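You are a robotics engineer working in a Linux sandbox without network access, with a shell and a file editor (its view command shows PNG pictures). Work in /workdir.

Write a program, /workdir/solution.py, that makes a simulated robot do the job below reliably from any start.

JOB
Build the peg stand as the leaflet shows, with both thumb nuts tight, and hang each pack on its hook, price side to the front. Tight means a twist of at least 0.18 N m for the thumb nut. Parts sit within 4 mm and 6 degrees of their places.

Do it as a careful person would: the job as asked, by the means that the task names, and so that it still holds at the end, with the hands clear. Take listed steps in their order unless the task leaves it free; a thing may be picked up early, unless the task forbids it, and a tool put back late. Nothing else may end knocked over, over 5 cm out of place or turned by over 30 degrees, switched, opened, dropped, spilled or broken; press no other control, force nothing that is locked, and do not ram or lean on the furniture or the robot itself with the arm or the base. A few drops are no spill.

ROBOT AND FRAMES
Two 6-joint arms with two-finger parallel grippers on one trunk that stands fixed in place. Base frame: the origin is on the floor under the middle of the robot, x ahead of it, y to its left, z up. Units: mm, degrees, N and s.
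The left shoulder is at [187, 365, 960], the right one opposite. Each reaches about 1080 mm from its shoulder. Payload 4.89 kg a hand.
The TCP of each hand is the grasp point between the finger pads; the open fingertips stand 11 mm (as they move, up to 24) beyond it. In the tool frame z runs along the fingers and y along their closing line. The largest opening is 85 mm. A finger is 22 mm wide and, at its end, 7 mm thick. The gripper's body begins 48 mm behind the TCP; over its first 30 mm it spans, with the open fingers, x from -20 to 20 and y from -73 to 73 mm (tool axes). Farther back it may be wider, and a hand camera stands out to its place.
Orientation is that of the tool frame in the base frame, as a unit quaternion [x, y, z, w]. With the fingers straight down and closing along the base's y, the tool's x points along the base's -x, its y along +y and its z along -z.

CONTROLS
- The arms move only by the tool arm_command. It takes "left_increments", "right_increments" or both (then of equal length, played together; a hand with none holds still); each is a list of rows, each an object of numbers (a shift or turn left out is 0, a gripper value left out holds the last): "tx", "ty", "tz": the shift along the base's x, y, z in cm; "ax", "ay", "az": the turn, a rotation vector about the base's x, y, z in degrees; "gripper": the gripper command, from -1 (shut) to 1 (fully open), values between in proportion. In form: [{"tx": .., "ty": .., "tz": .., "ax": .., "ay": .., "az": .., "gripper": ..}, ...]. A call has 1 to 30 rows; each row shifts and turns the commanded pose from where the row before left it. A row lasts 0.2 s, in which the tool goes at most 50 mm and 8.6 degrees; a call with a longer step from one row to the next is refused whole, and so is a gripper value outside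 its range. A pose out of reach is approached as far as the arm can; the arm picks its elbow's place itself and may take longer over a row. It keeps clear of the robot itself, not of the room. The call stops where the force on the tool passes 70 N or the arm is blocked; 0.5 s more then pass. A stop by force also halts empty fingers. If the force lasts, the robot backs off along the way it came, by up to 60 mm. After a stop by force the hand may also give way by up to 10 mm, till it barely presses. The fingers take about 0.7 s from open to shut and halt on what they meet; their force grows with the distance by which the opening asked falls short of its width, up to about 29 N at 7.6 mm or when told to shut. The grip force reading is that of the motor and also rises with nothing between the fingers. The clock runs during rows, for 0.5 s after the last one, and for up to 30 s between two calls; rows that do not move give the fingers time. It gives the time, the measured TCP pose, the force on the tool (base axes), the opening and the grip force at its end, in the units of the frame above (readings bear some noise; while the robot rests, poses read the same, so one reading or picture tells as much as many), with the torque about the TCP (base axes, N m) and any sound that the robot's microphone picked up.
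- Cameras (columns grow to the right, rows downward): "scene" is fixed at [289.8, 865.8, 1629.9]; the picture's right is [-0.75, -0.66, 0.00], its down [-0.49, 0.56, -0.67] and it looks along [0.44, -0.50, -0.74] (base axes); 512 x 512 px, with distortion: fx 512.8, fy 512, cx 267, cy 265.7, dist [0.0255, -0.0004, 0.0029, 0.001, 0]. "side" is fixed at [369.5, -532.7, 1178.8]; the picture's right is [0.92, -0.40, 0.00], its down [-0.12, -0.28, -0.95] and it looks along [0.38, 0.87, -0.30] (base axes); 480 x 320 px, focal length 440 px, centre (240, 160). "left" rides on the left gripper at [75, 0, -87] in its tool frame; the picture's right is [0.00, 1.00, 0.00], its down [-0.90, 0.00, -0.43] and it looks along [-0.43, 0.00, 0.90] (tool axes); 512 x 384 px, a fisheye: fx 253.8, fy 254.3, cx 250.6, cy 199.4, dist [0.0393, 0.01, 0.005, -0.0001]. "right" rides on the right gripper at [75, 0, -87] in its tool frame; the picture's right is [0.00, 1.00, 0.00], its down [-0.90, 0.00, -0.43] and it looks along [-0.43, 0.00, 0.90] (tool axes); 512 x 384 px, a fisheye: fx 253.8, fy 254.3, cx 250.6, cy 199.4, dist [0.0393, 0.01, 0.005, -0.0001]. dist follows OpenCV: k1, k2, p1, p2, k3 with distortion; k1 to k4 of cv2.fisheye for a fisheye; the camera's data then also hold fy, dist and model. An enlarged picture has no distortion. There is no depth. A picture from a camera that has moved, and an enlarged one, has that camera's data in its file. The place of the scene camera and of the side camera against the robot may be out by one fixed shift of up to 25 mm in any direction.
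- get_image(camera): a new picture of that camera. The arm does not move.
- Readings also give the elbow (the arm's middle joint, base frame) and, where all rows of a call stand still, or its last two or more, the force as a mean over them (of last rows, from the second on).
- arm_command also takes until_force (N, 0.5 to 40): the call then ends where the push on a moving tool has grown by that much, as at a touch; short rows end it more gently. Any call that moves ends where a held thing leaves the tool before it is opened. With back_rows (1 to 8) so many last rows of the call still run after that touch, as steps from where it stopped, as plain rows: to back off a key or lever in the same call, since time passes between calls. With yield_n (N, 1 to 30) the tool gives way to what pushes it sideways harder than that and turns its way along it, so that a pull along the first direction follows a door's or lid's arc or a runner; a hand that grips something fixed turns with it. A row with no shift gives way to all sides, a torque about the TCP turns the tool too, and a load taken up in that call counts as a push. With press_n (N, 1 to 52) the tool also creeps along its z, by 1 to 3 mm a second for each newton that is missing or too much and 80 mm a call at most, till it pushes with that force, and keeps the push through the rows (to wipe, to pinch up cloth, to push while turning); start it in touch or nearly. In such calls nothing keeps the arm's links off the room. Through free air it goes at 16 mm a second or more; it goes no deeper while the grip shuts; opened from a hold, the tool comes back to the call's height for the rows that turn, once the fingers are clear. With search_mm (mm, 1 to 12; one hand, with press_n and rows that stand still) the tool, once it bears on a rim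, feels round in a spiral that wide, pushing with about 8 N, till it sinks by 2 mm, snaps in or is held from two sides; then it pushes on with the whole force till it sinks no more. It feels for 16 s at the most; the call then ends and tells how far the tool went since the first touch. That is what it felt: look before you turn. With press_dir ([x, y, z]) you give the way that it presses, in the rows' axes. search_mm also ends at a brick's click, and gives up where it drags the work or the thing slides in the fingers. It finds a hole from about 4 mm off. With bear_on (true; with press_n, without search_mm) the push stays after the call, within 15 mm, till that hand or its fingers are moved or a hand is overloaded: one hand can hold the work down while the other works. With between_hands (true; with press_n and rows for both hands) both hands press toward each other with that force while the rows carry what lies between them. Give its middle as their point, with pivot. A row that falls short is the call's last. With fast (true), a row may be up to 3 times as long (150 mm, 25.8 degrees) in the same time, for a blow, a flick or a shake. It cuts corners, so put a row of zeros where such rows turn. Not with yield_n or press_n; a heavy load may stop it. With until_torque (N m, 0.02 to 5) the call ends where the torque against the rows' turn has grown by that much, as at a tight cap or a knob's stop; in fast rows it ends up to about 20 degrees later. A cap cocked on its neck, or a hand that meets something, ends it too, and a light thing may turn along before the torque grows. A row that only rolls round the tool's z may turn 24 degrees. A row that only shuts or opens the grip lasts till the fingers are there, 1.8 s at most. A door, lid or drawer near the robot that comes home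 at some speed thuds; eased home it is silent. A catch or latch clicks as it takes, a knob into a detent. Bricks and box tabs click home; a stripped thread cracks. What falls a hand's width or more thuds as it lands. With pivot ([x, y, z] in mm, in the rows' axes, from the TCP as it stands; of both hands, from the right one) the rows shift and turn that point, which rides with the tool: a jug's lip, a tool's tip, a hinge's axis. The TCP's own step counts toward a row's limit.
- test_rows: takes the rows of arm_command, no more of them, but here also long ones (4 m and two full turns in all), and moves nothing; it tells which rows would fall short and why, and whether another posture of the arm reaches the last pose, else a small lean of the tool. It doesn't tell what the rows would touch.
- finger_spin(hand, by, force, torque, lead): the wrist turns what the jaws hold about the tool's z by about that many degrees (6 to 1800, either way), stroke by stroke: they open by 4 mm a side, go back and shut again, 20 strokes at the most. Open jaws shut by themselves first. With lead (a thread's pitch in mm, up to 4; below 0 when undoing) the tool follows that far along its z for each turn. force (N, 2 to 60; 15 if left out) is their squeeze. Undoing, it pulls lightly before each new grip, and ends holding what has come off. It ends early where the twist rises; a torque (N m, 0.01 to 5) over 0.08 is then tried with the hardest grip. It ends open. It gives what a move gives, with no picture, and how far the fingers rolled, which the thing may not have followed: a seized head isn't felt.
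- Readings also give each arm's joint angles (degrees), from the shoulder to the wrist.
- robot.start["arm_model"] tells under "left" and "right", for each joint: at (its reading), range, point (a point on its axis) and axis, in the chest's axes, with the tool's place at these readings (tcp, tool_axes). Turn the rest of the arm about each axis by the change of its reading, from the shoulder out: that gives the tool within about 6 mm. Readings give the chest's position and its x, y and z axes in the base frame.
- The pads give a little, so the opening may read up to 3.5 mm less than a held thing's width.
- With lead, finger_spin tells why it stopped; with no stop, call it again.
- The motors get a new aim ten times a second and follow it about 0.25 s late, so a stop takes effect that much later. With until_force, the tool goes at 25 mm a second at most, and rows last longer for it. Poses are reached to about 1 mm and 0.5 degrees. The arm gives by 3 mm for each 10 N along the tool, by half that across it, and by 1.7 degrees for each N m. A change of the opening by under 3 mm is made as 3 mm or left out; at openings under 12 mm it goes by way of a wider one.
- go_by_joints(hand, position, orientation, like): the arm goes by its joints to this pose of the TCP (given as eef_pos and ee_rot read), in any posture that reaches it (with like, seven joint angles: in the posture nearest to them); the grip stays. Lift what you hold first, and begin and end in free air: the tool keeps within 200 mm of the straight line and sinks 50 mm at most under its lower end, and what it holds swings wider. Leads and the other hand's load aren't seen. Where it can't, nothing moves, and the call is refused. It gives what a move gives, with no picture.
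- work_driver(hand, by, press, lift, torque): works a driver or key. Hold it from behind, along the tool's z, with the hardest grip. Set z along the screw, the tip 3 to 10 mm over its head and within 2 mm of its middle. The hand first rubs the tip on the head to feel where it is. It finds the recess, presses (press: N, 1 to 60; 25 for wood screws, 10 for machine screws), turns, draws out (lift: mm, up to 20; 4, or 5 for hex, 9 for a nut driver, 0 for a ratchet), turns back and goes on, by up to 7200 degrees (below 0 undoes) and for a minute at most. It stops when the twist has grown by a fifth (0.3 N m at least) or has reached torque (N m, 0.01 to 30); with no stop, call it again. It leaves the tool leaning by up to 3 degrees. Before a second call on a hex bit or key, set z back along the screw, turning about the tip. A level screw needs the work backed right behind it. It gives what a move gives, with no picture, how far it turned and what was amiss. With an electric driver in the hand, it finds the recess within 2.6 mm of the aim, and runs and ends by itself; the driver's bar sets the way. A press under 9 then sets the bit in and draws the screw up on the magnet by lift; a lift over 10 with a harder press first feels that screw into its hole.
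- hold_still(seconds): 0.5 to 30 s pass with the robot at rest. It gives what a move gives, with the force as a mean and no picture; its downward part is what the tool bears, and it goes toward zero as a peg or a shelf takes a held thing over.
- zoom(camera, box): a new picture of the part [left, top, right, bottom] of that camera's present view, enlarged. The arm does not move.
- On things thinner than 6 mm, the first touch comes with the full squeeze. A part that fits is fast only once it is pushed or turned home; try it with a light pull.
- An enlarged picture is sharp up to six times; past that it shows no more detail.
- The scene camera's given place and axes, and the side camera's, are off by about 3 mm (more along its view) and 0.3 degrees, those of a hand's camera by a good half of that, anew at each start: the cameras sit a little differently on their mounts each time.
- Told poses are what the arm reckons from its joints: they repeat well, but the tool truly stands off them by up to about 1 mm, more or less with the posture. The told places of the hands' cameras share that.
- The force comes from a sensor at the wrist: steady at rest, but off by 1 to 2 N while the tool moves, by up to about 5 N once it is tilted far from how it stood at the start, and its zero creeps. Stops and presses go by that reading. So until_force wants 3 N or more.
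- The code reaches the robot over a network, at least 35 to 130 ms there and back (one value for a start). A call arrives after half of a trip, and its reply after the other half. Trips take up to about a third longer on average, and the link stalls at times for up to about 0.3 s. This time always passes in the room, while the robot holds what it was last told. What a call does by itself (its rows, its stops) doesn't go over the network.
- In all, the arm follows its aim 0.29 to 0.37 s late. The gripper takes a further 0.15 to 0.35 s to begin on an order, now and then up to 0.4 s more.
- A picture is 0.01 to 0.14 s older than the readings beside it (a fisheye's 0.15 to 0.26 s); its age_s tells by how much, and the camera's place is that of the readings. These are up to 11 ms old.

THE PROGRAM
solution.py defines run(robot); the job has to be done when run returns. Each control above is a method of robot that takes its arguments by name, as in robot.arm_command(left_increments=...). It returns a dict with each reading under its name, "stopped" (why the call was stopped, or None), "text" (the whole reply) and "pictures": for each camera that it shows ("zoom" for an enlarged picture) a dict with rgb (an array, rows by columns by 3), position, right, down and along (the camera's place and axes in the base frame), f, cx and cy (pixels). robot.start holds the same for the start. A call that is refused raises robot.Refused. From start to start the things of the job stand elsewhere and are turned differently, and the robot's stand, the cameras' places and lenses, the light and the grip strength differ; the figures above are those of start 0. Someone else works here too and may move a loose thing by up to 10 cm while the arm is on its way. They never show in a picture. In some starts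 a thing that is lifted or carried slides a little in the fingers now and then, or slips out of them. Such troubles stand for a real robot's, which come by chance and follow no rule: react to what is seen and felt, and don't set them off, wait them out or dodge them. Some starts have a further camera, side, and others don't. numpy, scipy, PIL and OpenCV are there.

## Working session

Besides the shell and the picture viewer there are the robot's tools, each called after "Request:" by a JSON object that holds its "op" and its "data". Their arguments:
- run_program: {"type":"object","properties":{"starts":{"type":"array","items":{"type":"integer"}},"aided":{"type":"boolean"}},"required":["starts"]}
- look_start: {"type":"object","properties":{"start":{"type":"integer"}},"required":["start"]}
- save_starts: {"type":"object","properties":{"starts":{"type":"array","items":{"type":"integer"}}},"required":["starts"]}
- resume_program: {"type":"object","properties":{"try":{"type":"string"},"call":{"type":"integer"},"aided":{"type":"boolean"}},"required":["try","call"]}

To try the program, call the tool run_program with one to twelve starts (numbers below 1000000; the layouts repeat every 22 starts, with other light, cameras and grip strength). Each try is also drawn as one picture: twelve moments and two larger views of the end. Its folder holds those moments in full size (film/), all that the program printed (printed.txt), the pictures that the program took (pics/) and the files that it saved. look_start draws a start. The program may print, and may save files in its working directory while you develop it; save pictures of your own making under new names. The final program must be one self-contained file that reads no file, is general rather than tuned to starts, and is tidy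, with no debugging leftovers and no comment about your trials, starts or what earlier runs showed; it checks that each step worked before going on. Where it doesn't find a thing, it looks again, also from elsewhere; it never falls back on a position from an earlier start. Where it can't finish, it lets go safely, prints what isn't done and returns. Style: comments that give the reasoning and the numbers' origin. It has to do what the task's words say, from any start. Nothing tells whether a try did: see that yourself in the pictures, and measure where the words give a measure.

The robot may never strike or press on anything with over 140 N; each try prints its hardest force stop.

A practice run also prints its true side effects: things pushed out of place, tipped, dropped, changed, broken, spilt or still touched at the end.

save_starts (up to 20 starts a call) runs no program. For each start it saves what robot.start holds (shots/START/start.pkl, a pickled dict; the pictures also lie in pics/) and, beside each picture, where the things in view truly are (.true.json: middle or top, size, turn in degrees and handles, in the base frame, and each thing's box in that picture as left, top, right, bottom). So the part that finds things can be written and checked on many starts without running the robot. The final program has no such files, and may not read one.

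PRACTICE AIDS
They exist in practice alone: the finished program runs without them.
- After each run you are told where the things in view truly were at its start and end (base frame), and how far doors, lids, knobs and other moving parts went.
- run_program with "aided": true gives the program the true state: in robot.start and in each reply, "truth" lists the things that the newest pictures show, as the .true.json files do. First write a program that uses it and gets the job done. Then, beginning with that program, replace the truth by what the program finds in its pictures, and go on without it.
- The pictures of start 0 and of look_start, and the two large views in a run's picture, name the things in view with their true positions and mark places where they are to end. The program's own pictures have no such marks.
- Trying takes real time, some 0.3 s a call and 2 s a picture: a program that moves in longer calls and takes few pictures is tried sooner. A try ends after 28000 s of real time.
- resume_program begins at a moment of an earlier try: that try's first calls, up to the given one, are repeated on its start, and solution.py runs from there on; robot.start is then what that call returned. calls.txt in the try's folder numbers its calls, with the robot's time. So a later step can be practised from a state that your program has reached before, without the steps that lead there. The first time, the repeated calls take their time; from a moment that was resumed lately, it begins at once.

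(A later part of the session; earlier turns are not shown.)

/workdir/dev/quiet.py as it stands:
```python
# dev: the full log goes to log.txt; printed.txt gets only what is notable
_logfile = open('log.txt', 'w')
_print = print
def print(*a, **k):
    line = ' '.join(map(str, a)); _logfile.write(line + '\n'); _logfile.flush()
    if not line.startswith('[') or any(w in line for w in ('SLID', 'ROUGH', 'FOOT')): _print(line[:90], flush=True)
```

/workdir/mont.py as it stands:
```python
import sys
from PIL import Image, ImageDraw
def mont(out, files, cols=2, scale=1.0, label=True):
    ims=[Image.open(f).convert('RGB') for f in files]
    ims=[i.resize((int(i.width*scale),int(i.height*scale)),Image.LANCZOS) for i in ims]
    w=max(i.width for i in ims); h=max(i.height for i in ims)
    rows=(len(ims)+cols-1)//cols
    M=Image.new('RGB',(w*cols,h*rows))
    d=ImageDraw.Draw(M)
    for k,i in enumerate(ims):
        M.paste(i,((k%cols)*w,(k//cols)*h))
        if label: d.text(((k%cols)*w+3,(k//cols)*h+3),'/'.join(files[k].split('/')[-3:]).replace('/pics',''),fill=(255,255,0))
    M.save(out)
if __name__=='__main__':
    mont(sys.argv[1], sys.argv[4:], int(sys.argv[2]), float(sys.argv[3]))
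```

```bash
cd /workdir && cat src/80_job*
```

```text
# ----------------------------------------------------------------------------------------------
# The job.
# ----------------------------------------------------------------------------------------------

BACK = shift(0, 0, -60)     # from a grasp back along the tool into free air
# N m: the twist that is tried on a nut, about as much as the fingers hold, and the twist that it
# then has to withstand, a tenth more than is asked.
FIRM, TIGHT = 0.3, 0.2
PATIENCE = 6                # setbacks after which a seat is given up
# A picture that shows nothing of what is expected can upset the arithmetic too.
SETBACKS = (Trouble, ArithmeticError, LookupError, ValueError, cv2.error)


class Job(Workplace):

    # -- planning

    def way_out(self, seat, grasp, part, tool):
        """The tool's poses that draw a part, both given by their poses, into free air."""
        for hook in [other.part for other in self.seats if other.kind is HOOKS and other.part]:
            x, y, z = apply(inverse(hook.pose), place(part))
            if seat.kind.shape is PACK and PRONG_TIP[0] < x < 0 and np.hypot(y, z - PRONG_Z) < 10:
                return [shift(hook.at(*point) - place(part)) @ tool for point in
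                        [(max(x, PRONG_BEND[0]), 0, PRONG_Z), *THREADING[2::-1]]]
        # Only an upright part can stand in something; any other just has to clear the holders.
        # A rough grasp is mostly made under the rail, with little room overhead.
        lift = 8 if grasp.rough else max(20, (seat.entry + 8) * (abs(part[2, 2]) > 0.95))
        low = apply(part, seat.kind.shape.skin)[:, 2].min() + lift - self.foot.pose[2, 3]
        lifted = raised(tool, lift)
        return [lifted, lifted @ shift(0, 0, -max(0, 55 - low) / max(0.5, -tool[2, 2]))]

    def free_spots(self, body, poses):
        """Stops on the free strip of board before the foot, for the body in each resting pose."""
        for rest, yaw in itertools.product(poses, range(0, 360, 45)):
            for aside in (-40, 50, -130, 130, -220):
                pose = self.foot.pose @ shift(-163, aside, 0) @ turn(Z, yaw) @ rest
                skin = apply(pose, body.shape.skin)
                if all(other.gap(skin, 9) > 4 for other in self.bodies(body)):
                    yield Stop([raised(pose, 70), pose], self.set_down)
                    break

    def plan(self, seat, body):
        """The grasp and the stop for the first leg of the body's easiest way into the seat, in as
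        few legs as may be. The body is given that one of its like poses that goes with them."""
        arm, shape, start = self.arm, body.shape, Stop([body.pose])
        goal = Stop(seat.way_in(), self.hang if shape is PACK
                    else functools.partial(self.lower_into, seat), final=True)
        holders = Body(HOLDERS, self.foot.pose)
        obstacles = [Body(TABLE, self.foot.pose), self.board(), *self.bodies(body)]

        @functools.cache
        def spins(stop, grasp):
            """The part's like turns with which the tool doesn't point up, each after a cost that
            grows with the wrist's twist, the cheapest first."""
            tools = {spin: stop.way[-1] @ turn(Z, spin) @ grasp.pose
                     for spin in range(0, 360, max(seat.kind.symmetry, 30))}
            return sorted((np.linalg.norm(rotation_between(DOWN, tool)) / 4, spin)
                          for spin, tool in tools.items() if tool[2, 2] < 0.05)

        @functools.cache
        def spin_at(stop, grasp):
            """The first of those with which the hand gets in and out, or None."""
            hand = hand_shape(grasp.opening).skin
            for _, spin in spins(stop, grasp):
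                *way, tool = [pose @ turn(Z, spin) @ grasp.pose for pose in stop.way]
                if (all(other.gap(apply(tool, hand), 2) > 0.5 for other in obstacles)
                        and holders.gap(apply(tool @ BACK, hand), 2) > -8):
                    out = way[::-1] or self.way_out(seat, grasp, body.pose, tool)
                    # 18 degrees at the elbow leave 4 mm of reach for later corrections.
                    gaps = arm.room_at([tool @ BACK, tool, *out], obstacles, grasp.opening, 18)
                    if gaps.min() > 0.5:
                        return spin
            return None

        def leg(*ends, choice=GRASPS[shape]):
            """The cost of the easiest grasp that serves at both stops, and that grasp."""
            costs = {grasp: grasp.cost + 150 * seat.failed[grasp]
                     + sum(spins(end, grasp)[0][0] for end in ends)
                     for grasp in choice if all(spins(end, grasp) for end in ends)}
            return next(((costs[grasp], grasp) for grasp in sorted(costs, key=costs.get)
                         if all(spin_at(end, grasp) is not None for end in ends)), (np.inf, None))

        def options():
            """Ever longer ways: the stops that the first leg may lead to, each with the cost from
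            there on, and the grasps to choose from."""
            to_go = {goal: 0}
            yield to_go, GRASPS[shape]
            stopovers = [Stop([pose @ twin for pose in goal.way], goal.bring)
                         for twin in WRONG_WAY_ROUND.get(shape, ())]
            stopovers += self.free_spots(body, LAID_DOWN[shape])
            for _ in range(2 * any(spin_at(start, grasp) is not None for grasp in GRASPS[shape])):
                costs = {stop: min((leg(stop, nearer)[0] + cost for nearer, cost in to_go.items()),
                                   default=np.inf) for stop in stopovers}
                to_go = {stop: cost for stop, cost in costs.items() if np.isfinite(cost)}
                yield to_go, GRASPS[shape]
            # A part that leans on something or lies behind the stand is just moved, as it is, to
            # where it can lie free. Each setback brings other pinches.
            yield (dict.fromkeys(self.free_spots(body, [resting(shape, body.pose[2, :3])]), 0),
                   [*rough_grasps(body, 11 * seat.setbacks)])

        for to_go, choice in options():
            legs = {stop: leg(start, stop, choice=choice) for stop in to_go}
            stop = min(legs, key=lambda stop: legs[stop][0] + to_go[stop], default=None)
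            if stop and (grasp := legs[stop][1]):
                log('plan', 'stopover' * (stop is not goal), choice.index(grasp), legs[stop][0], to_go[stop], stop.way[-1], 'ROUGH' * (choice is not GRASPS[shape]))  #dev
                spin, errand = spin_at(start, grasp), stop.turned(spin_at(stop, grasp))
                body.pose = body.pose @ turn(Z, spin)
                return grasp, errand
        seat.waits += 1
        raise Trouble(f"the hand cannot take the {seat.kind.name} as it lies")

    # -- handling

    def take(self, seat, body, views):
        arm, name = self.arm, seat.kind.name
        grasp, errand = self.plan(seat, body)
        seat.failed[grasp] += 1     # till it has lifted the part, or the part proves to be gone
        self.travel(body.pose @ grasp.pose @ BACK, grasp.opening)
        # The last look comes right before the grasp, in case the part was moved meanwhile.
        view, others = arm.look(body.middle, body.shape.radius + 10), self.bodies(body)
        refined = seat.kind.body(body.pose, 1)
        for reach in (8, 4):
            fit([*views, view], [refined], others=others, reach=reach)
        still_there = fit([view], [Body(body.shape, refined.pose)], others=others)
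        log('hover', still_there, err(refined))  #dev
        snap('hover', [view], [refined], others)  #dev
        if still_there < 0.3:
            seat.failed[grasp] -= 1
            self.loose[seat.kind].remove(body)
            raise Trouble(f"the {name} is no longer where it was")
        body.pose, arm.grasp, tool = refined.pose, grasp, refined.pose @ grasp.pose
        arm.move(tool @ BACK @ shift(0, 0, 15))
        if arm.feel(tool, force=5):
            raise Trouble(f"the fingers met something on their way to the {name}")
        arm.grip(0)
        log('gripped', arm.opening, tool)  #dev
        if not arm.gripping:
            raise Trouble(f"the fingers did not close on the {name}")
        load = Body(body.shape, inverse(arm.pose) @ body.pose)
        way = self.way_out(seat, grasp, body.pose, arm.aim)
        if arm.feel(*way, force=15):
            raise Trouble(f"the {name} is caught")
        seat.failed[grasp] -= 1
        self.loose[seat.kind].remove(body)
        arm.load, seat.errand, seat.origin = load, errand, body.pose

    def holding_at(self, pose):
        """The tool's pose that brings its load to this one."""
        return pose @ inverse(self.arm.load.pose)

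    def lower_into(self, seat, way):
        """Lower the load into the seat. Where it stands on a rim, try again a little aside."""
        arm, home = self.arm, way[-1]
        self.travel(self.holding_at(way[0]))
        self.call_helper()
        views = self.measure_load(seat.mouth)
        if seat.kind is NUTS:
            home = self.follow_stud(seat.base[0].part, views) @ home
        # 10 mm to spare either way: a slide along a plain part is hard to see.
        arm.move(self.holding_at(raised(home, seat.entry + 10)), step=15)
        self.measure_load(seat.mouth)

        def peck(miss):
            """Press the load down this far aside; tell how far it stays above its place."""
            target = shift(*miss, 0) @ home
            arm.move(self.holding_at(raised(target, seat.entry + 10)), step=10)
            if not arm.feel(self.holding_at(raised(target, -10)), force=5, step=2.5):
                raise Trouble(f"the {seat.name} meets nothing where it should sit")
            log('peck', np.array(miss, float), arm.held.pose[2, 3] - home[2, 3], arm.reading('wrist_force'))  #dev
            return arm.held.pose[2, 3] - home[2, 3]

        short = {}
        for miss in [(0, 0)] + [(radius * np.cos(angle), radius * np.sin(angle))
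                                for radius in (1, 2, 3.5) for angle in np.arange(6) * np.pi / 3]:
            short[miss] = peck(miss)
            if short[miss] < seat.play:
                return
        # It may have slid in the fingers unseen. If it goes in deep enough to stay there, it is
        # let go, and the look at it afterwards decides.
        rim = max(seat.entry, *short.values())
        if rim - peck(min(short, key=short.get)) < min(18, seat.entry - 1.5):
            raise Trouble(f"the {seat.name} does not go home")

    def hang(self, way):
        """Thread the held pack onto a prong."""
        arm, hole = self.arm, (0, 0, -30)
        self.travel(self.holding_at(shift(0.8 * (place(way[0]) - place(way[1]))) @ way[0]))
        self.call_helper()
        self.measure_load(hole)
        for _ in range(3):
            arm.move(self.holding_at(way[0]), step=10)
            self.measure_load(hole)
            arm.move(self.holding_at(way[0]), step=10)
            if not arm.feel(*map(self.holding_at, way[1:-1]), force=4, step=2.5):
                self.measure_load(hole)
                arm.move(self.holding_at(way[-1]), step=2)
                return
        raise Trouble("the pack does not go onto the prong")

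    def set_down(self, way):
        self.travel(self.holding_at(way[0]))
        self.arm.feel(self.holding_at(raised(way[-1], -12)), force=4)

    def let_go(self, seat):
        """Open and draw back. The part counts as loose till it is seen to sit in its seat."""
        arm, body = self.arm, self.arm.held
        arm.grip(arm.grasp.opening)
        arm.load = arm.grasp = seat.errand = None
        body.merit = 1.0
        self.put_first(seat.kind, body)
        arm.move(arm.aim @ BACK, step=12)
        self.park(self.helper)

    def tighten(self, seat):
        """Run the nut down in strokes over the whole range of the wrist, then twist it tight."""
        arm, grasp = self.arm, Grasp(GRASPS[NUT][0].pose, 30, 38)
        down = raised(seat.where(), -NUT_TRAVEL)
        tool, lowest = shift(place(seat.part.pose)) @ grasp.pose, (down @ grasp.pose)[2, 3]
        self.travel(raised(tool, 30), grasp.opening)
        arm.grasp = grasp
        if arm.feel(tool, force=5):
            raise Trouble("the fingers met something on their way to the thumb nut")
        for _ in range(10):     # the thread takes six or seven
            arm.roll(165 - arm.joints[-1])
            arm.grip(0)
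            if not arm.gripping:
                raise Trouble("the fingers did not close on the thumb nut")
            sink = min(PITCH * 330 / 360, arm.aim[2, 3] - lowest)
            runs_free = arm.roll(-330, sink, until_torque=0.1)
            log('stroke', arm.opening, arm.joints[-1], place(arm.pose), arm.reading('wrist_force'), arm.reading('grasp_force'))  #dev
            arm.grip(grasp.opening)
            if not runs_free:
                break
        arm.twist(FIRM)
        log('twisted', arm.joints[-1], arm.opening)  #dev
        if not arm.twist(TIGHT):
            raise Trouble(f"the {seat.name} does not get tight")
        arm.move(arm.aim @ BACK, step=20)
        arm.grasp = None
        for other in self.seats:        # the twist swings the rail and the other post a little
            other.stale = other.part is not None
        self.review(seat.base[0])
        seat.part.pose = down
        if not self.check(seat) or seat.part.pose[2, 3] > down[2, 3] + 3:
            raise Trouble(f"the {seat.name} is not down on the rail")

    # -- one seat after the other

    def review(self, seat):
        """Measure a part anew. If it has left its seat it is to be fetched again, unless that
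        cannot be since something rests on it."""
        laden = any(other.part for other in self.seats if seat in other.base)
        if not self.check(seat) and not laden:
            self.put_first(seat.kind, seat.part)
            seat.part, seat.done = None, False
            raise Trouble(f"the {seat.name} does not sit right")

    def fill(self, seat):
        if self.upset and not seat.errand:
            self.resurvey(seat)
        for other in (*seat.base, seat):
            if other.stale and not seat.errand:
                self.review(other)
        for _ in range(4):      # legs of the part's way
            if seat.part:
                break
            if not seat.errand:
                body, views = self.locate(seat)
                if seat.holds(body):
                    seat.part = self.loose[seat.kind].pop(0)
                    break
                self.take(seat, body, views)
            errand = seat.errand
            errand.bring(errand.way)
            self.let_go(seat)
            if errand.final:
                seat.part = self.loose[seat.kind].pop(0)
                self.review(seat)
        if not seat.part:
            raise Trouble(f"the {seat.kind.name} does not come to lie so that it can be put in")
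        if seat.kind is NUTS:
            self.tighten(seat)
        seat.done = True

    def recover(self, seat):
        """Bring the hand into free air. A part that it still holds is given a second try, and
        after that is put back, to begin afresh."""
        arm = self.arm
        arm.send([{}] * 3)
        arm.resync()
        log('recover', arm.pose, arm.opening, bool(seat.errand), fallen(seat))  #dev
        if seat.errand and not arm.gripping:
            arm.load = seat.errand = None
        if arm.grasp and not seat.errand:
            arm.grip(arm.grasp.opening)
        if arm.grasp and not self.free(arm.aim):
            arm.withdraw(self.way_out(seat, arm.grasp, arm.held.pose, arm.aim) if seat.errand
                         else [arm.aim @ BACK], self.obstacles(arm))
        arm.grasp = arm.grasp if seat.errand else None
        self.park(self.helper)
        if seat.errand and seat.setbacks % 2 == 0:
            seat.failed[arm.grasp] += 1
            self.set_down([raised(seat.origin, 70), seat.origin])
            self.let_go(seat)

    def set_back(self, seat, trouble):
        """Note a setback and recover from it; whatever was touched may have moved."""
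        print(f"{seat.name}: {trouble}")
        trace(trouble)  #dev
        seat.setbacks += 1
        self.strays.add(seat.kind)
        self.upset = True
        for other in self.seats:
            other.stale = other.part is not None
        for _ in range(3):
            try:
                return self.recover(seat)
            except SETBACKS as further:
                print(f"{seat.name}: {further}")
                trace(further)  #dev
        raise Trouble("the hand does not get free")

    def next_seat(self):
        """The first seat that is still to be filled; at last, the packs that may have been
        knocked off since they were hung. The order of the packs is free, so one that the hand
        cannot get at waits till the others are out of the way."""
        seats = [seat for seat in self.seats if seat.setbacks < PATIENCE and seat.ready]
        empty = sorted((seat for seat in seats if not seat.done),
                       key=lambda seat: seat.waits * (seat.kind.shape is PACK and not seat.errand))
        doubtful = [seat for seat in seats if seat.stale and seat.kind.shape is PACK]
        return next(iter(empty + doubtful), None)

    def build(self):
        while seat := self.next_seat():
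            try:
                self.fill(seat)
            except SETBACKS as trouble:
                self.set_back(seat, trouble)
            checkpoint(self)  #dev

    def finish(self):
        """Lower what the hand still holds till it rests on something, and take the hands away."""
        arm = self.arm
        arm.resync()
        for seat in self.seats:
            if seat.errand:
                arm.feel(raised(arm.aim, self.foot.pose[2, 3] - arm.aim[2, 3]), force=4)
                self.let_go(seat)
        self.park(self.helper)
        self.park(arm)


def attempt(step):
    """Do a step; tell if it came to its end."""
    try:
        step()
    except SETBACKS as trouble:
        print(trouble)
        trace(trouble)  #dev
        return False
    return True


def run(robot):
    job = Job(robot)
    if any(attempt(job.prepare) for _ in range(3)):
        checkpoint(job)  #dev
        attempt(job.build)
    attempt(job.finish)
    left = [seat.name for seat in job.seats if not seat.done] if job.seats else ["the whole job"]
    print("Not done: " + ", ".join(left) if left else "The stand is built and the packs are hung.")
```

```bash
cd /workdir && P=runs/039_start89/pics && python3 mont.py /tmp/m1.png 5 0.6 $P/138_zoom.png $P/140_zoom.png $P/150_zoom.png $P/151_zoom.png $P/152_zoom.png $P/154_zoom.png $P/155_zoom.png $P/164_zoom.png $P/165_zoom.png $P/166_zoom.png $P/177_zoom.png $P/180_zoom.png $P/183_zoom.png $P/186_zoom.png $P/190_zoom.png $P/193_zoom.png $P/196_zoom.png $P/198_zoom.png $P/200_zoom.png $P/202_zoom.png; cat src/70_survey*
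```

```text
# ----------------------------------------------------------------------------------------------
# Knowing what is where.
# ----------------------------------------------------------------------------------------------

SHOULDERS = {"left": np.array([187.0, 365, 960]), "right": np.array([187.0, -365, 960])}
CLEAR_HEIGHT = 150.0    # this far over its shoulder, a hand clears all that stands on the table
# In the foot's frame: the table, the layer over it in which the parts' 40 mm high holders stand,
# and the patch that the pictures of a survey cover.
TABLE, HOLDERS = (slab((-400, 400), (-800, 800), top) for top in (-BOARD_HEIGHT, 50))
SURVEYED = slab((-290, 130), (-480, 480))
FRONT_STRIP = 45.0      # of bare table before the board
# The big and plain parts come first, so that they are known where they hide the small ones.
SUPPLY = {POSTS: 2, **{kind: 1 for kind in PACKS.values()}, RAILS: 1, NUTS: 2, HOOKS: 3}
# Seen from close by, a true part has a merit of 0.4 to 0.8; a chance fit seldom reaches 0.35.
LIKELY, SURE = 0.35, 0.45


def vantage(point, azimuth, pitch, away):
    """A pose of the tool from which its camera sees the point beside the fingers."""
    return shift(point) @ turn(Z, azimuth) @ turn(Y, -pitch) @ DOWN @ shift(-30, 0, -away)


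class Workplace:
    """The two arms, and what their cameras have shown. The left works, the right watches."""

    def __init__(self, robot):
        self.link = Link(robot)
        self.arm, self.helper = Arm(self.link, "left"), Arm(self.link, "right")
        self.arm.other, self.helper.other = self.helper, self.arm
        self.foot, self.bars, self.seats = None, [], []
        self.extent = None      # of the work board, in the foot's frame
        self.loose = {}         # for each kind, where its loose parts may be, the likeliest first
        self.strays = set()     # the kinds of which a part may lie in any way
        self.surveys = 0
        self.upset = False      # whether things may have been moved since the last survey

    def missing(self, kind):
        """How many parts of the kind are neither in the stand nor in the hand."""
        return SUPPLY[kind] - sum(seat.kind is kind and bool(seat.part or seat.errand)
                                  for seat in self.seats)

    def board(self, front=0.0):
        """The work board, with as much of the bare table in front of it as is asked."""
        return Body(slab(*self.extent - ((front, 0), (0, 0))), self.foot.pose)

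    def stand(self):
        return [self.foot, *(seat.part for seat in self.seats if seat.part)]

    def bodies(self, *but):
        loose = [body for kind, found in self.loose.items() for body in found[:self.missing(kind)]]
        return [body for body in self.stand() + loose if body not in but]

    # -- moving about

    def obstacles(self, arm):
        return [Body(HOLDERS, self.foot.pose), arm.other.hand, arm.other.limbs, *self.bodies()]

    def travel(self, goal, opening=None, arm=None):
        arm = arm or self.arm
        arm.travel(goal, self.obstacles(arm), opening)

    def free(self, pose, arm=None):
        arm = arm or self.arm
        return arm.room_at([pose], self.obstacles(arm), arm.opening).min() > 10

    def park(self, arm):
        rest = shift(SHOULDERS[arm.side] + (300, 0, CLEAR_HEIGHT)) @ DOWN
        if distance(arm.pose, rest) < 5:
            return
        if self.foot is None:
            arm.move(raised(arm.aim, max(0, rest[2, 3] - arm.aim[2, 3])), rest)
        else:
            self.travel(rest, arm=arm)

    def watch(self, arm, body, poses):
        """Bring the arm to the first of the poses, or to a later one from which less of the body
        is hidden. Tells if it got to any."""
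        skin = apply(body.pose, body.shape.skin[::5])
        others = [arm.other.hand, *self.bodies(body)]
        hidden = [np.any([other.hides(skin, place(pose @ CAMERA), 0) for other in others],
                         axis=0).mean() for pose in poses]
        ranked = (poses[i] for i in np.argsort(hidden + 0.3 * np.linspace(0, 1, len(poses)) ** 0.5))
        for pose in itertools.islice((pose for pose in ranked if self.free(pose, arm)), 3):
            with contextlib.suppress(NoWay):
                self.travel(pose, arm=arm)
                return True
        return False

    # -- getting to know the table

    def find_foot(self):
        self.park(self.arm)
        for ahead, aside in ((590, 0), (520, -200), (520, 200), (420, 0), (420, -400)):
            self.arm.move(shift(SHOULDERS["left"] + (ahead, aside, CLEAR_HEIGHT)) @ DOWN)
            foot = spot_foot(self.arm.look_wide())
            if foot is not None:
                return foot
        raise Trouble("the foot of the stand is not to be seen")

    def survey(self):
        """Six overlapping pictures of the board; each new survey takes them from other angles."""
        views, yaw = [], (0, 35, -35)[self.surveys % 3]
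        self.surveys += 1
        for ahead, aside in zip((-85, -85, -230, -230, -230, -85), (0, 260, 260, 0, -260, -260)):
            pose = (self.foot.pose @ shift(ahead, aside, 360) @ turn(Y, -15 * (ahead < -100))
                    @ turn(Z, yaw) @ DOWN)
            if self.free(pose):
                self.travel(pose)
                self.arm.grip(FULL_OPENING)     # out of the camera's way
                views.append(self.arm.look(self.foot.at(-65, aside, 0), 215))
        snap('survey', views, self.stand())  #dev
        return views

    def follow_stand(self, views):
        """The foot is a loose thing too. If it was moved, what is built on it has gone along."""
        foot = self.foot.loosened(3, 3, 0, 0, 0, 1)
        search(views, foot, 100, (X, Y), np.outer(range(-30, 31, 3), Z), steps=24)
        foot.guess = foot.pose
        if fit(views, [foot], reach=8) < 0.35:
            raise Trouble("the foot of the stand is not to be seen")
        if distance(foot.pose, self.foot.pose) > 2:
            log('FOOT MOVED', foot.pose, foot.support)  #dev
            move = foot.pose @ inverse(self.foot.pose)
            for body in self.stand():
                body.pose = move @ body.pose

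    def take_stock(self, views, wanted=None, region=None):
        """Find the loose parts: as they come, or in any way they may lie if some are missing."""
        before, self.loose = self.loose, {}
        self.bars = self.bars or hunt(views, BARS, 1, BARS.rests, self.board(), self.stand())
        for kind in filter(self.missing, SUPPLY):
            # A part that slipped over its seat may have fallen into it.
            hints = [pose for seat in self.seats if seat.kind is kind is wanted and not seat.part
                     and seat.ready and seat.setbacks for pose in seat.way_in()[1:]]
            if kind is HOOKS:       # they mirror the board and hardly show, but their bar does
                hints += [bar.pose @ shift(0, y, 0) @ turn(Z, yaw) for bar in self.bars[:1]
                          for y in range(-96, 97, 12) for yaw in (0, 180)]
            count, known = self.missing(kind), self.bodies()
            hints += [body.pose for body in before.get(kind, [])[:count]]
            if kind not in self.strays:
                found = hunt(views, kind, count, kind.rests[:1], self.board(), known, hints)
                if sum(body.merit > SURE for body in found) < (count if kind is wanted else 1):
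                    self.strays.add(kind)
            if kind in self.strays:
                found = hunt(views, kind, count, kind.rests, region or self.board(FRONT_STRIP),
                             known, hints)
            self.loose[kind] = found
            log('stock', kind.name, 'STRAY' * (kind in self.strays), *[err(b) + ';' for b in found])  #dev

    def resurvey(self, seat):
        """Survey the board anew, and after a few setbacks the table too. A part that was last
        seen from close by stays a lead, for it may hang where a survey hardly shows it."""
        views, kind = self.survey(), seat.kind
        last = [body for body in self.loose.get(kind, [])[:1] if body.merit > SURE]
        self.follow_stand(views)
        self.take_stock(views, kind, Body(SURVEYED, self.foot.pose) if seat.setbacks > 2 else None)
        for body in last:
            self.put_first(kind, body)
        self.upset = False

    def put_first(self, kind, body):
        self.loose[kind] = [body] + [other for other in self.loose.get(kind, [])
                                     if np.linalg.norm(other.middle - body.middle) > 20]

    def calibrate(self):
        """Learn how the camera sits on the hand by looking at the sockets from many sides: rolls
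        tell its place across the tool, and leans its place along it."""
        left, right = (self.foot.pose @ shift(0, y, SOCKET_TOP) for y in (SPAN, -SPAN))
        sights = [(left, turn(Z, yaw), away) for yaw, away in (
            (0, 140), (90, 140), (170, 140), (170, 45), (90, 45), (0, 45), (-90, 45), (-90, 140))]
        sights += [(socket, turn(Z, azimuth) @ turn(Y, -28), 90)
                   for socket, azimuth in ((left, -80), (left, -40), (left, 40), (right, 80),
                                           (right, 40), (right, -40))]
        sights += [(right, np.eye(4), 140), (right, np.eye(4), 45)]
        views = []
        for socket, attitude, away in sights:
            pose = socket @ attitude @ DOWN @ shift(0, 0, -away)
            if self.free(pose):
                self.travel(pose)
                views.append(self.arm.look(place(socket), 35))
        self.foot = self.foot.loosened(3, 3, 3, 0.05, 0.05, 1)
        fit(views, [self.foot], [self.arm.mount], reach=22)
        if fit(views, [self.foot], [self.arm.mount], reach=8) < 0.4:
            raise Trouble("the camera could not be calibrated on the foot")
        log('calibrated', len(views), self.foot.pose, self.foot.support, self.arm.mount.pose)  #dev

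    def read_leaflet(self):
        """The leaflet leans behind the foot. Green specks in it are enlarged till one proves to
        be the middle of the row of packs."""
        for aside in (0, 120, -120):
            self.travel(self.foot.pose @ shift(0, aside, 300) @ turn(Y, -40) @ DOWN)
            sheet = self.foot.at(230, aside, 90)
            whole = self.arm.look(sheet, 280)
            for left, top, width, height in green_prints(printed_masks(whole)):
                speck = whole.on_plane((left + width / 2, top + height / 2), sheet,
                                       axis_of(whole.pose, 2))[0]
                view = self.arm.look(speck, 90)
                order = read_order(view, view.project(speck + axis_of(self.foot.pose, 1))
                                   - view.project(speck))
                if order is not None:
                    return order
        raise Trouble("the order of the packs could not be read from the leaflet")

    def prepare(self):
        self.park(self.helper)
        self.foot = self.find_foot()
        views, self.arm.mount.pose = self.survey(), np.eye(4)
        self.foot = self.foot.loosened(4, 4, 5, 0.05, 0.05, 1)
        fit(views, [self.foot], [self.arm.mount], reach=10)
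        plate = apply(self.foot.pose, grid(range(-50, 10, 5), range(-100, 101, 10), [PLATE_TOP]))
        grey = np.median(np.vstack([view.rgb[view.pixels_of(plate)[1]] for view in views]), axis=0)
        self.arm.mount.grey = grey / grey.mean()
        self.extent = find_board(views, self.foot)
        log('foot', self.foot.pose, self.foot.support, 'board', self.extent.ravel())  #dev
        self.take_stock(views)
        self.calibrate()
        self.seats = plan_stand(self.foot, self.read_leaflet())

    # -- looking closely

    def inspect(self, body):
        """Two pictures of a body from well apart."""
        views, radius = [], body.shape.radius + 15
        for side in (1, -1):
            poses = [vantage(body.middle, side * azimuth, pitch, max(120, radius + 45) + more)
                     for more, pitch, azimuth in itertools.product(
                         (0, 50, 110), (25, 40, 55, 10), (40, 20, 65, 90))]
            if self.watch(self.arm, body, poses):
                views.append(self.arm.look(body.middle, radius))
        if not views:
            raise Trouble("the hand finds no place to look from")
        return views

    def examine(self, kind, lead):
        """The part of the kind that is at or near the lead, and the pictures of it."""
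        body, known = lead, self.bodies(lead)
        for _ in range(2):      # once more if it was found off the pictures' middle
            views, middle = self.inspect(body), body.middle
            body = settle(views, kind, body.pose, known, False)
            if kind in self.strays or body.merit < SURE:
                near = Shape([rod(-Z, Z, kind.shape.radius + 15)], spacing=400)
                near = Body(near, shift(*middle[:2], self.foot.pose[2, 3]))
                body = max([body, *hunt(views, kind, 1, kind.rests, near, known, [body.pose])],
                           key=lambda found: found.merit)
            log('examined', kind.name, err(body))  #dev
            snap('inspect', views, [body], known)  #dev
            if body.merit < LIKELY or np.linalg.norm(body.middle - middle) < 20:
                break
        return body, views

    def locate(self, seat):
        """A loose part for the seat, measured closely, and the pictures of it. If it isn't where
        it was, a new survey gives further leads."""
        kind = seat.kind
        for tries in (1, 4):
            if tries > 1:
                self.resurvey(seat)
            leads = self.loose.get(kind, [])
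            for _ in range(min(len(leads), tries)):
                lead = min((lead for lead in leads[:self.missing(kind)] if lead.merit > SURE),
                           key=lambda lead: distance(lead.pose, seat.where()), default=leads[0])
                body, views = self.examine(kind, lead)
                leads.remove(lead)
                if body.merit > LIKELY:
                    self.put_first(kind, body)
                    return body, views
        raise Trouble(f"no {kind.name} is to be seen")

    def check(self, seat):
        """Measure the part in a seat; tell if it sits right."""
        views = self.inspect(seat.part)
        part = settle(views, seat.kind, seat.part.pose, self.bodies(seat.part), False)
        log('check', seat.name, seat.holds(part), step_between(seat.where(), part.pose), err(part))  #dev
        snap('check', views, [part], self.bodies(seat.part))  #dev
        seat.stale = False
        if part.merit > LIKELY:
            seat.part = part
        return part.merit > LIKELY and seat.holds(part)

    def call_helper(self):
        """The hand that holds a part sees it from one side only, and a card just edge-on. So the
        other hand watches from the front right; the stand tells exactly where its camera is."""
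        held, stand = self.arm.held, [Body(body.shape, body.pose) for body in self.stand()]
        poses = [self.foot.pose @ vantage((-30, 0, 150), azimuth, pitch, away)
                 for away, pitch, azimuth in itertools.product((400, 480), (55, 40), (45, 70))]
        if not self.watch(self.helper, held, poses):
            raise Trouble("the other hand finds no place to watch from")
        view = self.helper.look(self.foot.at(-30, 0, 110), 200)
        for reach in (8, 4):
            fit([view], stand, [self.helper.mount], [held], reach)
        log('helper', self.helper.pose, self.helper.mount.pose, [round(float(b.support), 2) for b in stand])  #dev
        snap('helper', [view], stand, [held])  #dev
        if stand[0].support < 0.25:
            raise Trouble("the stand is not where it was")

    def measure_load(self, mouth):
        """Measure how the load sits in the fingers, and give the pictures. The fingers hold it on
        their middle plane, but it can slide in that plane and turn about their closing line."""
        arm, shape, others = self.arm, self.arm.load.shape, self.bodies()
        x, y, z = arm.pose[:3, :3].T

        def fitted(pose):
            body = Body(shape, pose, (0.7, 0.15, 0.7, 0.2, 1, 0.3), pivot)
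            for reach in (8, 4):
                fit(views, [body], others=others, reach=reach)
            return body

        pivot = inverse(arm.load.pose) @ shift(0, 0, 15)    # amid the pads
        far = Body(shape, arm.held.pose, pivot=pivot)
        views = [self.helper.look(far.middle, shape.radius + 25), arm.look(far.at(*mouth), 60)]
        # From one turn to the next, the far end of the load moves by 3 mm.
        step = np.degrees(3 / (np.linalg.norm(far.middle - place(arm.pose)) + shape.radius))
        search(views, far, 12, (x, z), np.outer(step * np.arange(-6, 7), y), others, 8)
        search(views, far, 3, (x, z), np.outer(step / 3 * np.arange(-3, 4), y), others, 6)
        sagged = [shift(depth * (y[2] * y - Z)) @ arm.held.pose for depth in (2.5, 5, 7.5)]
        near, slid = fitted(arm.held.pose), max(map(fitted, [far.pose, *sagged]),
                                                key=lambda body: body.support)
        # A slide is believed only where it fits clearly better than none.
        held = slid if slid.support > near.support + 0.04 else near
        rel = lambda b: step_between(arm.pose @ arm.load.pose @ b.pivot, b.pose @ b.pivot)[[0, 2, 4]]  #dev
        log('in hand', 'SLID' * bool(held is slid and np.abs(rel(slid) - rel(near)).max() > 1.5), rel(near), near.support, rel(slid), slid.support, err(held))  #dev
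        snap('hand', views, [held], others)  #dev
        if held.support < 0.25:
            raise Trouble("the part is not to be seen in the hand")
        arm.load.pose = inverse(arm.pose) @ held.pose
        return views

    def follow_stud(self, post, views):
        """Tightening one nut leans the other post by up to 3 mm, and it then creeps back. Measure
        it anew in these pictures, and give the shift of its stud."""
        now = Body(POST, post.pose, (0.5, 0.5, 0.5, 1, 1, 1), np.eye(4))
        for reach in (12, 6):
            fit(views, [now], others=[self.arm.held, *self.bodies(post)], reach=reach)
        moved = now.at(0, 0, STUD_TOP) - post.at(0, 0, STUD_TOP)
        log('stud', moved, now.support)  #dev
        if now.support < 0.5:
            return np.eye(4)
        post.pose = now.pose
        return shift(*moved[:2], 0)
```

View /tmp/m1.png

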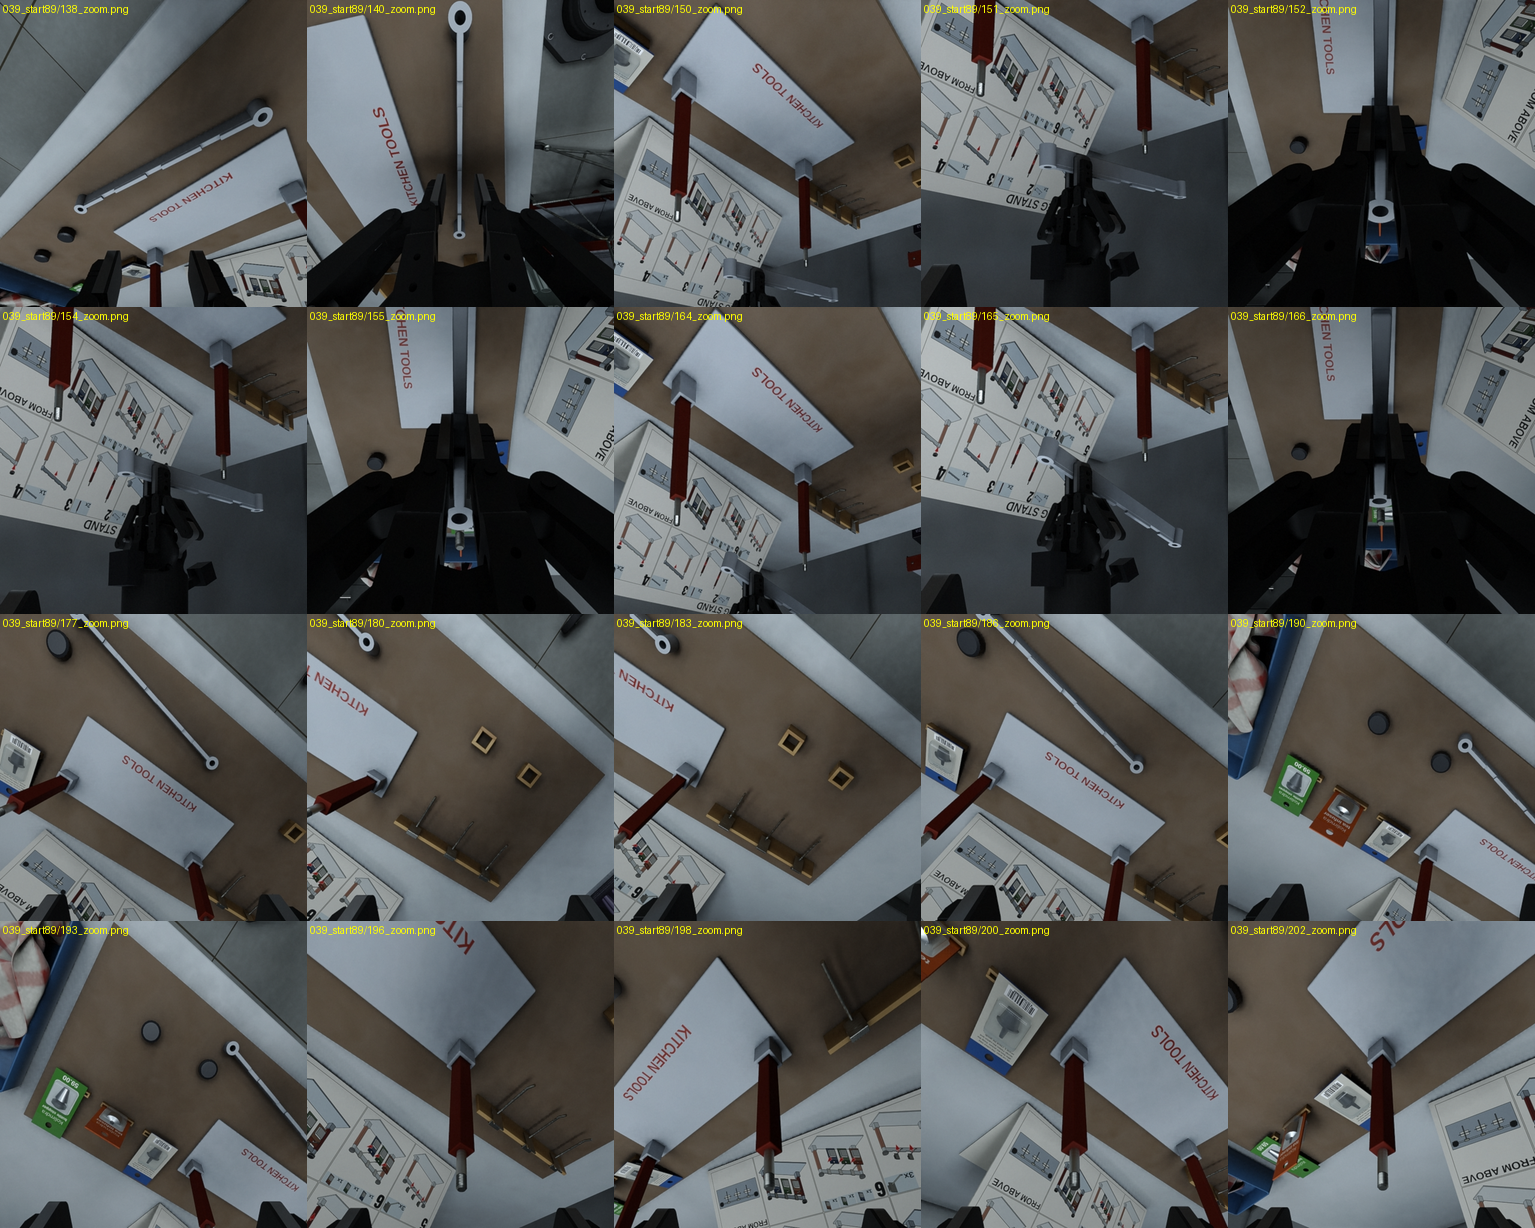

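```bash
cd /workdir && P=runs/039_start89/pics && python3 mont.py /tmp/m1.png 3 1.0 $P/151_zoom.png $P/154_zoom.png $P/165_zoom.png $P/265_zoom.png $P/268_zoom.png $P/152_zoom.png; cat dev/tools.py | head -80; cat dev/res.sh; cat dev/log.py
```

```text
import json,glob,sys,os
_src=''.join(open(f).read() for f in sorted(glob.glob('/workdir/src/*.py')))
exec(compile(_src,'src','exec'),globals())
np.set_printoptions(precision=2,suppress=True,linewidth=170)
def loadpic(f):
    f=f.replace('.png','').replace('.json','')
    c=json.load(open(f+'.json')); c['rgb']=cv2.imread(f+'.png')[...,::-1].copy(); return c
MOUNT_T=frame((75,0,-87),(-0.4312,0,0.9023),np.array([-0.9023,0,-0.4312]))
def loadview(f,mount=None,opening=None):
    v=View(loadpic(f),mount or Mount()); v.name=f
    v.tool=v.told@inverse(MOUNT_T)
    if opening is not None: v.blockers=[Body(hand_shape(opening),v.tool)]
    return v
def overlay(v,bodies,k=1.5,gamma=0.65,others=()):
    im=cv2.resize((255*(v.rgb/255.)**gamma).astype(np.uint8),None,fx=k,fy=k,interpolation=cv2.INTER_CUBIC)
    for b in bodies:
        loc,n=v.edges(b,[o for o in (*bodies,*others) if o is not b],6)
        for p in v.project(apply(b.pose,loc)):
            cv2.circle(im,tuple(np.round(((p+.5)*k-.5)*16).astype(int)),12,(0,255,0),-1,cv2.LINE_AA,4)
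    return im
def sheet(ims,out,cols=3):
    h=max(i.shape[0] for i in ims);w=max(i.shape[1] for i in ims); rows=-(-len(ims)//cols)
    M=np.zeros((h*rows,w*cols,3),np.uint8)
    for k,i in enumerate(ims): M[k//cols*h:k//cols*h+i.shape[0],k%cols*w:k%cols*w+i.shape[1]]=i
    cv2.imwrite(out,M[...,::-1])
def show(p): return f"{place(p)} r{Rotation.from_matrix(p[:3,:3]).as_rotvec(degrees=True)}"
def calib010(s):
    fs=sorted(glob.glob(f'/workdir/runs/010_start{s}/pics/*_zoom.png'))
    m=Mount(); V=[loadview(f,m,85) for f in fs[3:16]]
    foot=Body(FOOT,shift(860,370,749),(2,2,2,.2,.2,1)); fit(V,[foot],[m],reach=14)
    return m,foot,fs
def wire(v,body,im,k=1,col=(255,255,0)):
    for so in body.shape.solids:
        c=np.array(list(itertools.product((-1,1),repeat=3)))
        for i in range(8):
            for j in range(i):
                if np.abs(c[i]-c[j]).sum()==2:
                    pts=apply(body.pose@so.pose,np.linspace(c[i],c[j],8)*so.half)
                    if (apply(inverse(v.pose),pts)[:,2]<5).any(): continue
                    p=((v.project(pts)+.5)*k-.5)
                    cv2.polylines(im,[np.round(p*16).astype(np.int32)],False,col,1,cv2.LINE_AA,4)
    return im
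def survey011(s):
    fs=sorted(glob.glob(f'/workdir/runs/011_start{s}/pics/*_zoom.png')); m=Mount()
    V=[loadview(f,m,85) for f in fs]
    T=json.load(open(f'/workdir/runs/011_start{s}/truth.json'))
    return m,V,T
def setgrey(m,V):
    sh,px=V[0].pixels_of(apply(shift(860,370,749),grid(range(-50,10,5),range(-100,101,10),[6])))
    g=np.median(V[0].rgb[px],axis=0); m.grey=g/g.mean()
def log(*a): pass
def snap(*a): pass
def err(*a): return ''
import pickle
SH=dict(post=POST,rail=RAIL,nut=NUT,hook=HOOK,pack=PACK,foot=FOOT)
def unpack(t):
    b=Body(SH[t[0]] if t[0] in SH else hand_shape(t[0]),t[1],t[3],t[4]); b.guess=t[2]; return b
@functools.lru_cache(None)
def picindex(d): return [(f,json.load(open(f))) for f in sorted(glob.glob(d+'/pics/*.json'))]
def replay(f):
    """views, bodies, others, truth of a snap() pickle"""
    S=pickle.load(open(f.replace('.jpg','.pkl'),'rb')); V=[]; d=os.path.dirname(f)
    for told,focal,mp,grey,bl in S['views']:
        c=[g for g,j in picindex(d) if 'position' in j and np.abs(np.array(j['position'])-told[:3,3]).max()<.02 and abs(j['f']-focal[0])<.5 and np.abs(np.array(j['along'])-told[:3,2]).max()<2e-3]
        m=Mount(); m.pose=mp; m.grey=grey; v=View(loadpic(c[-1]),m,[unpack(b) for b in bl]); v.name=c[-1]; V.append(v)
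    return V,[unpack(b) for b in S['bodies']],[unpack(b) for b in S['others']],S['truth']
def terr(b,T):
    nm=[k for k in SH if SH[k] is b.shape][0]; c=[np.array(t['centre']) for t in T or [] if nm in t['name'].split()]
    return b.middle-min(c,key=lambda c:np.linalg.norm(c-b.middle)) if c else None
def tilt(b): return angle_between(b.pose[:3,2],Z)
def near(b,T):
    nm=[k for k in SH if SH[k] is b.shape][0]; c=[t for t in T or [] if nm in t['name'].split() and 'centre' in t]
    return min(c,key=lambda t:np.linalg.norm(np.array(t['centre'])-b.middle)) if c else None
def kind_of(t):
    n=t['name']
    for w,k in (('post',POSTS),('rail',RAILS),('nut',NUTS),('hook',HOOKS),('infuser',PACKS['orange']),('stopper',PACKS['green']),('pourer',PACKS['blue'])):
        if w in n.split(): return k
def verdict(b,T):
    t=near(b,T); e=np.linalg.norm(b.middle-t['centre']); return f"m{getattr(b,'merit',0):.2f} e{e:.1f} t{tilt(b):.0f}/{t['tilt']}"
def votes(v,b,O,k=1.0):
#!/bin/bash
# res.sh RUNDIR CALL < body : dev build whose run() restores the checkpoint and runs the (indented) body with `job`
cd /workdir
{ echo "def run(robot):"; echo "    job = restore(robot, '$(base64 -w0 runs/$1/state$(printf %04d $2).pkl)', $2)"; cat; } > /tmp/res.py
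dev/build.sh dev dev/quiet.py /tmp/res.py


# ---- dev logging
import time as _time
_DEV = {'link': None, 'calls': 0, 'n': 0}
np.set_printoptions(precision=1, suppress=True, linewidth=200)
def _fmt(a):
    if isinstance(a, (float, np.floating)): return f'{a:.2f}'
    if isinstance(a, np.ndarray) and a.shape == (4, 4):
        return f"{place(a)}r{Rotation.from_matrix(a[:3,:3]).as_rotvec(degrees=True)}"
    return str(a)
def log(*a):
    link = _DEV['link']
    t = link.readings.get('clock', 0) if link else 0
    print(f"[{_DEV['calls']} {t:.0f}s]", *map(_fmt, a), flush=True)
_call = Link.call
def _logged_call(self, control, **arguments):
    _DEV['link'] = self; _DEV['calls'] += 1
    reply = _call(self, control, **arguments)
    if reply.get('stopped') and 'as much as was asked' not in reply['stopped']: log('STOP', reply['stopped'][:200])
    for line in reply.get('text', '').splitlines():
        if any(w in line.lower() for w in ('sound', 'thud', 'click', 'crack', 'microphone')): log('SOUND', line[:200])
    return reply
Link.call = _logged_call
_NAMES = {id(POST): 'post', id(RAIL): 'rail', id(NUT): 'nut', id(HOOK): 'hook', id(PACK): 'pack', id(FOOT): 'foot', id(BAR): 'bar'}
def err(body):
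    link = _DEV['link']; T = [t for t in (link.readings.get('truth') or []) if _NAMES[id(body.shape)] in t['name'].split() and 'centre' in t] if link else []
    if not T: return f'{body.middle} m{body.merit:.2f} s{body.support:.2f}'
    t = min(T, key=lambda t: np.linalg.norm(body.middle - t['centre']))
    return f"{body.middle} m{body.merit:.2f} s{body.support:.2f} t{angle_between(axis_of(body.pose, 2), Z):.0f}/{t.get('tilt')} err{body.at(*_MID.get(id(body.shape), body.shape.middle)) - t['centre']}"
def snap(name, views, bodies, others=()):
    ims = []
    for v in views:
        im = (255 * (v.rgb / 255.) ** 0.65).astype(np.uint8)
        for b in bodies:
            loc, n = v.edges(b, [o for o in (*bodies, *others) if o is not b], 6)
            for p in v.project(apply(b.pose, loc)):
                cv2.circle(im, tuple(np.round(p * 16).astype(int)), 10, (0, 255, 0), -1, cv2.LINE_AA, 4)
        ims.append(cv2.copyMakeBorder(im, 0, 512 - im.shape[0], 0, 512 - im.shape[1], cv2.BORDER_CONSTANT))
    import pickle
    pack = lambda b: (_NAMES.get(id(b.shape)) or getattr(b.shape, 'opening', 85), b.pose, b.guess, b.slack, b.pivot)
    pickle.dump(dict(views=[(v.told, v.focal, v.mount.pose, v.mount.grey, [pack(b) for b in v.blockers]) for v in views], bodies=[pack(b) for b in bodies], others=[pack(b) for b in others if b not in bodies],
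                     truth=_DEV['link'].readings.get('truth')), open(f"o{_DEV['calls']:04d}_{name.replace(' ', '_')}.pkl", 'wb'))
    if ims: cv2.imwrite(f"o{_DEV['calls']:04d}_{name.replace(' ', '_')}.jpg", np.hstack(ims)[..., ::-1])
def checkpoint(job):
    import pickle
    bodies = lambda bs: [(b.pose, b.merit) for b in bs]
    st = dict(foot=job.foot.pose, mounts=[(a.mount.pose, a.mount.grey) for a in (job.arm, job.helper)], model=job.link.readings['arm_model'], order=[s.kind.name.split()[0] for s in job.seats[-3:]], bars=[b.pose for b in job.bars],
              extent=job.extent, strays=[k.name for k in job.strays], surveys=job.surveys,
              loose={k.name: bodies(bs) for k, bs in job.loose.items()},
              seats={s.name: (s.part and s.part.pose, s.done, s.stale, s.setbacks) for s in job.seats})
    if not job.arm.load: pickle.dump(st, open(f"state{_DEV['calls']:04d}.pkl", 'wb')); log('checkpoint')
def trace(e):
    if not isinstance(e, Trouble):
        import traceback; print('TRACE', ' < '.join(f"{f.name}:{f.line}"[:70] for f in traceback.extract_tb(e.__traceback__)[::-1][:3]))
def fallen(seat):
    return [([int(v) for v in t['centre']], t['yaw'], t['tilt']) for t in _DEV['link'].readings.get('truth') or [] if 'yaw' in t and _NAMES[id(seat.kind.shape)] in t['name'].split()]
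_hand_shape = hand_shape
def hand_shape(opening):
    shape = _hand_shape(opening); shape.opening = opening
    return shape
_MID = {id(POST): (0, 0, 105.5), id(NUT): (0, 0, 9)}
def load_state(job, st):
    K = {k.name: k for k in SUPPLY}
    job.foot = Body(FOOT, st['foot']); job.bars = [Body(BAR, p) for p in st.get('bars', [])]; job.seats = plan_stand(job.foot, st['order']); job.surveys = st.get('surveys', 1)
    job.extent = st.get('extent', np.array([[-225., 95], [-435, 435]])); job.strays = {K[n] for n in st.get('strays', [])}
    for a, (p, g) in zip((job.arm, job.helper), st['mounts']): a.mount.pose, a.mount.grey = p, g
    if isinstance(st['loose'], dict): job.loose = {K[n]: [_merited(Body(K[n].shape, p), m) for p, m in bs] for n, bs in st['loose'].items()}
    else:
        for n, p, _ in st['loose']: job.loose.setdefault(K[n], []).append(Body(K[n].shape, p))
    for s in job.seats:
        if s.name in st['seats']:
            p, s.done, s.stale, s.setbacks = (*st['seats'][s.name], False, 0)[:4]; s.part = None if p is None else Body(s.kind.shape, p)
    return job
def restore(robot, blob, calls):
    import pickle, base64
    st = pickle.loads(base64.b64decode(blob)); _DEV['calls'] = calls
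    robot.start['arm_model'] = st['model']
    job = Job(robot); _DEV['link'] = job.link
    return load_state(job, st)
def _merited(b, m):
    b.merit = m
    return b
_T0, DEV_LIMIT = _time.time(), 4500
_limited_call = Link.call
def _call_in_time(self, control, **arguments):
    if _time.time() - _T0 > DEV_LIMIT: raise RuntimeError('dev time limit')
    return _limited_call(self, control, **arguments)
Link.call = _call_in_time
```

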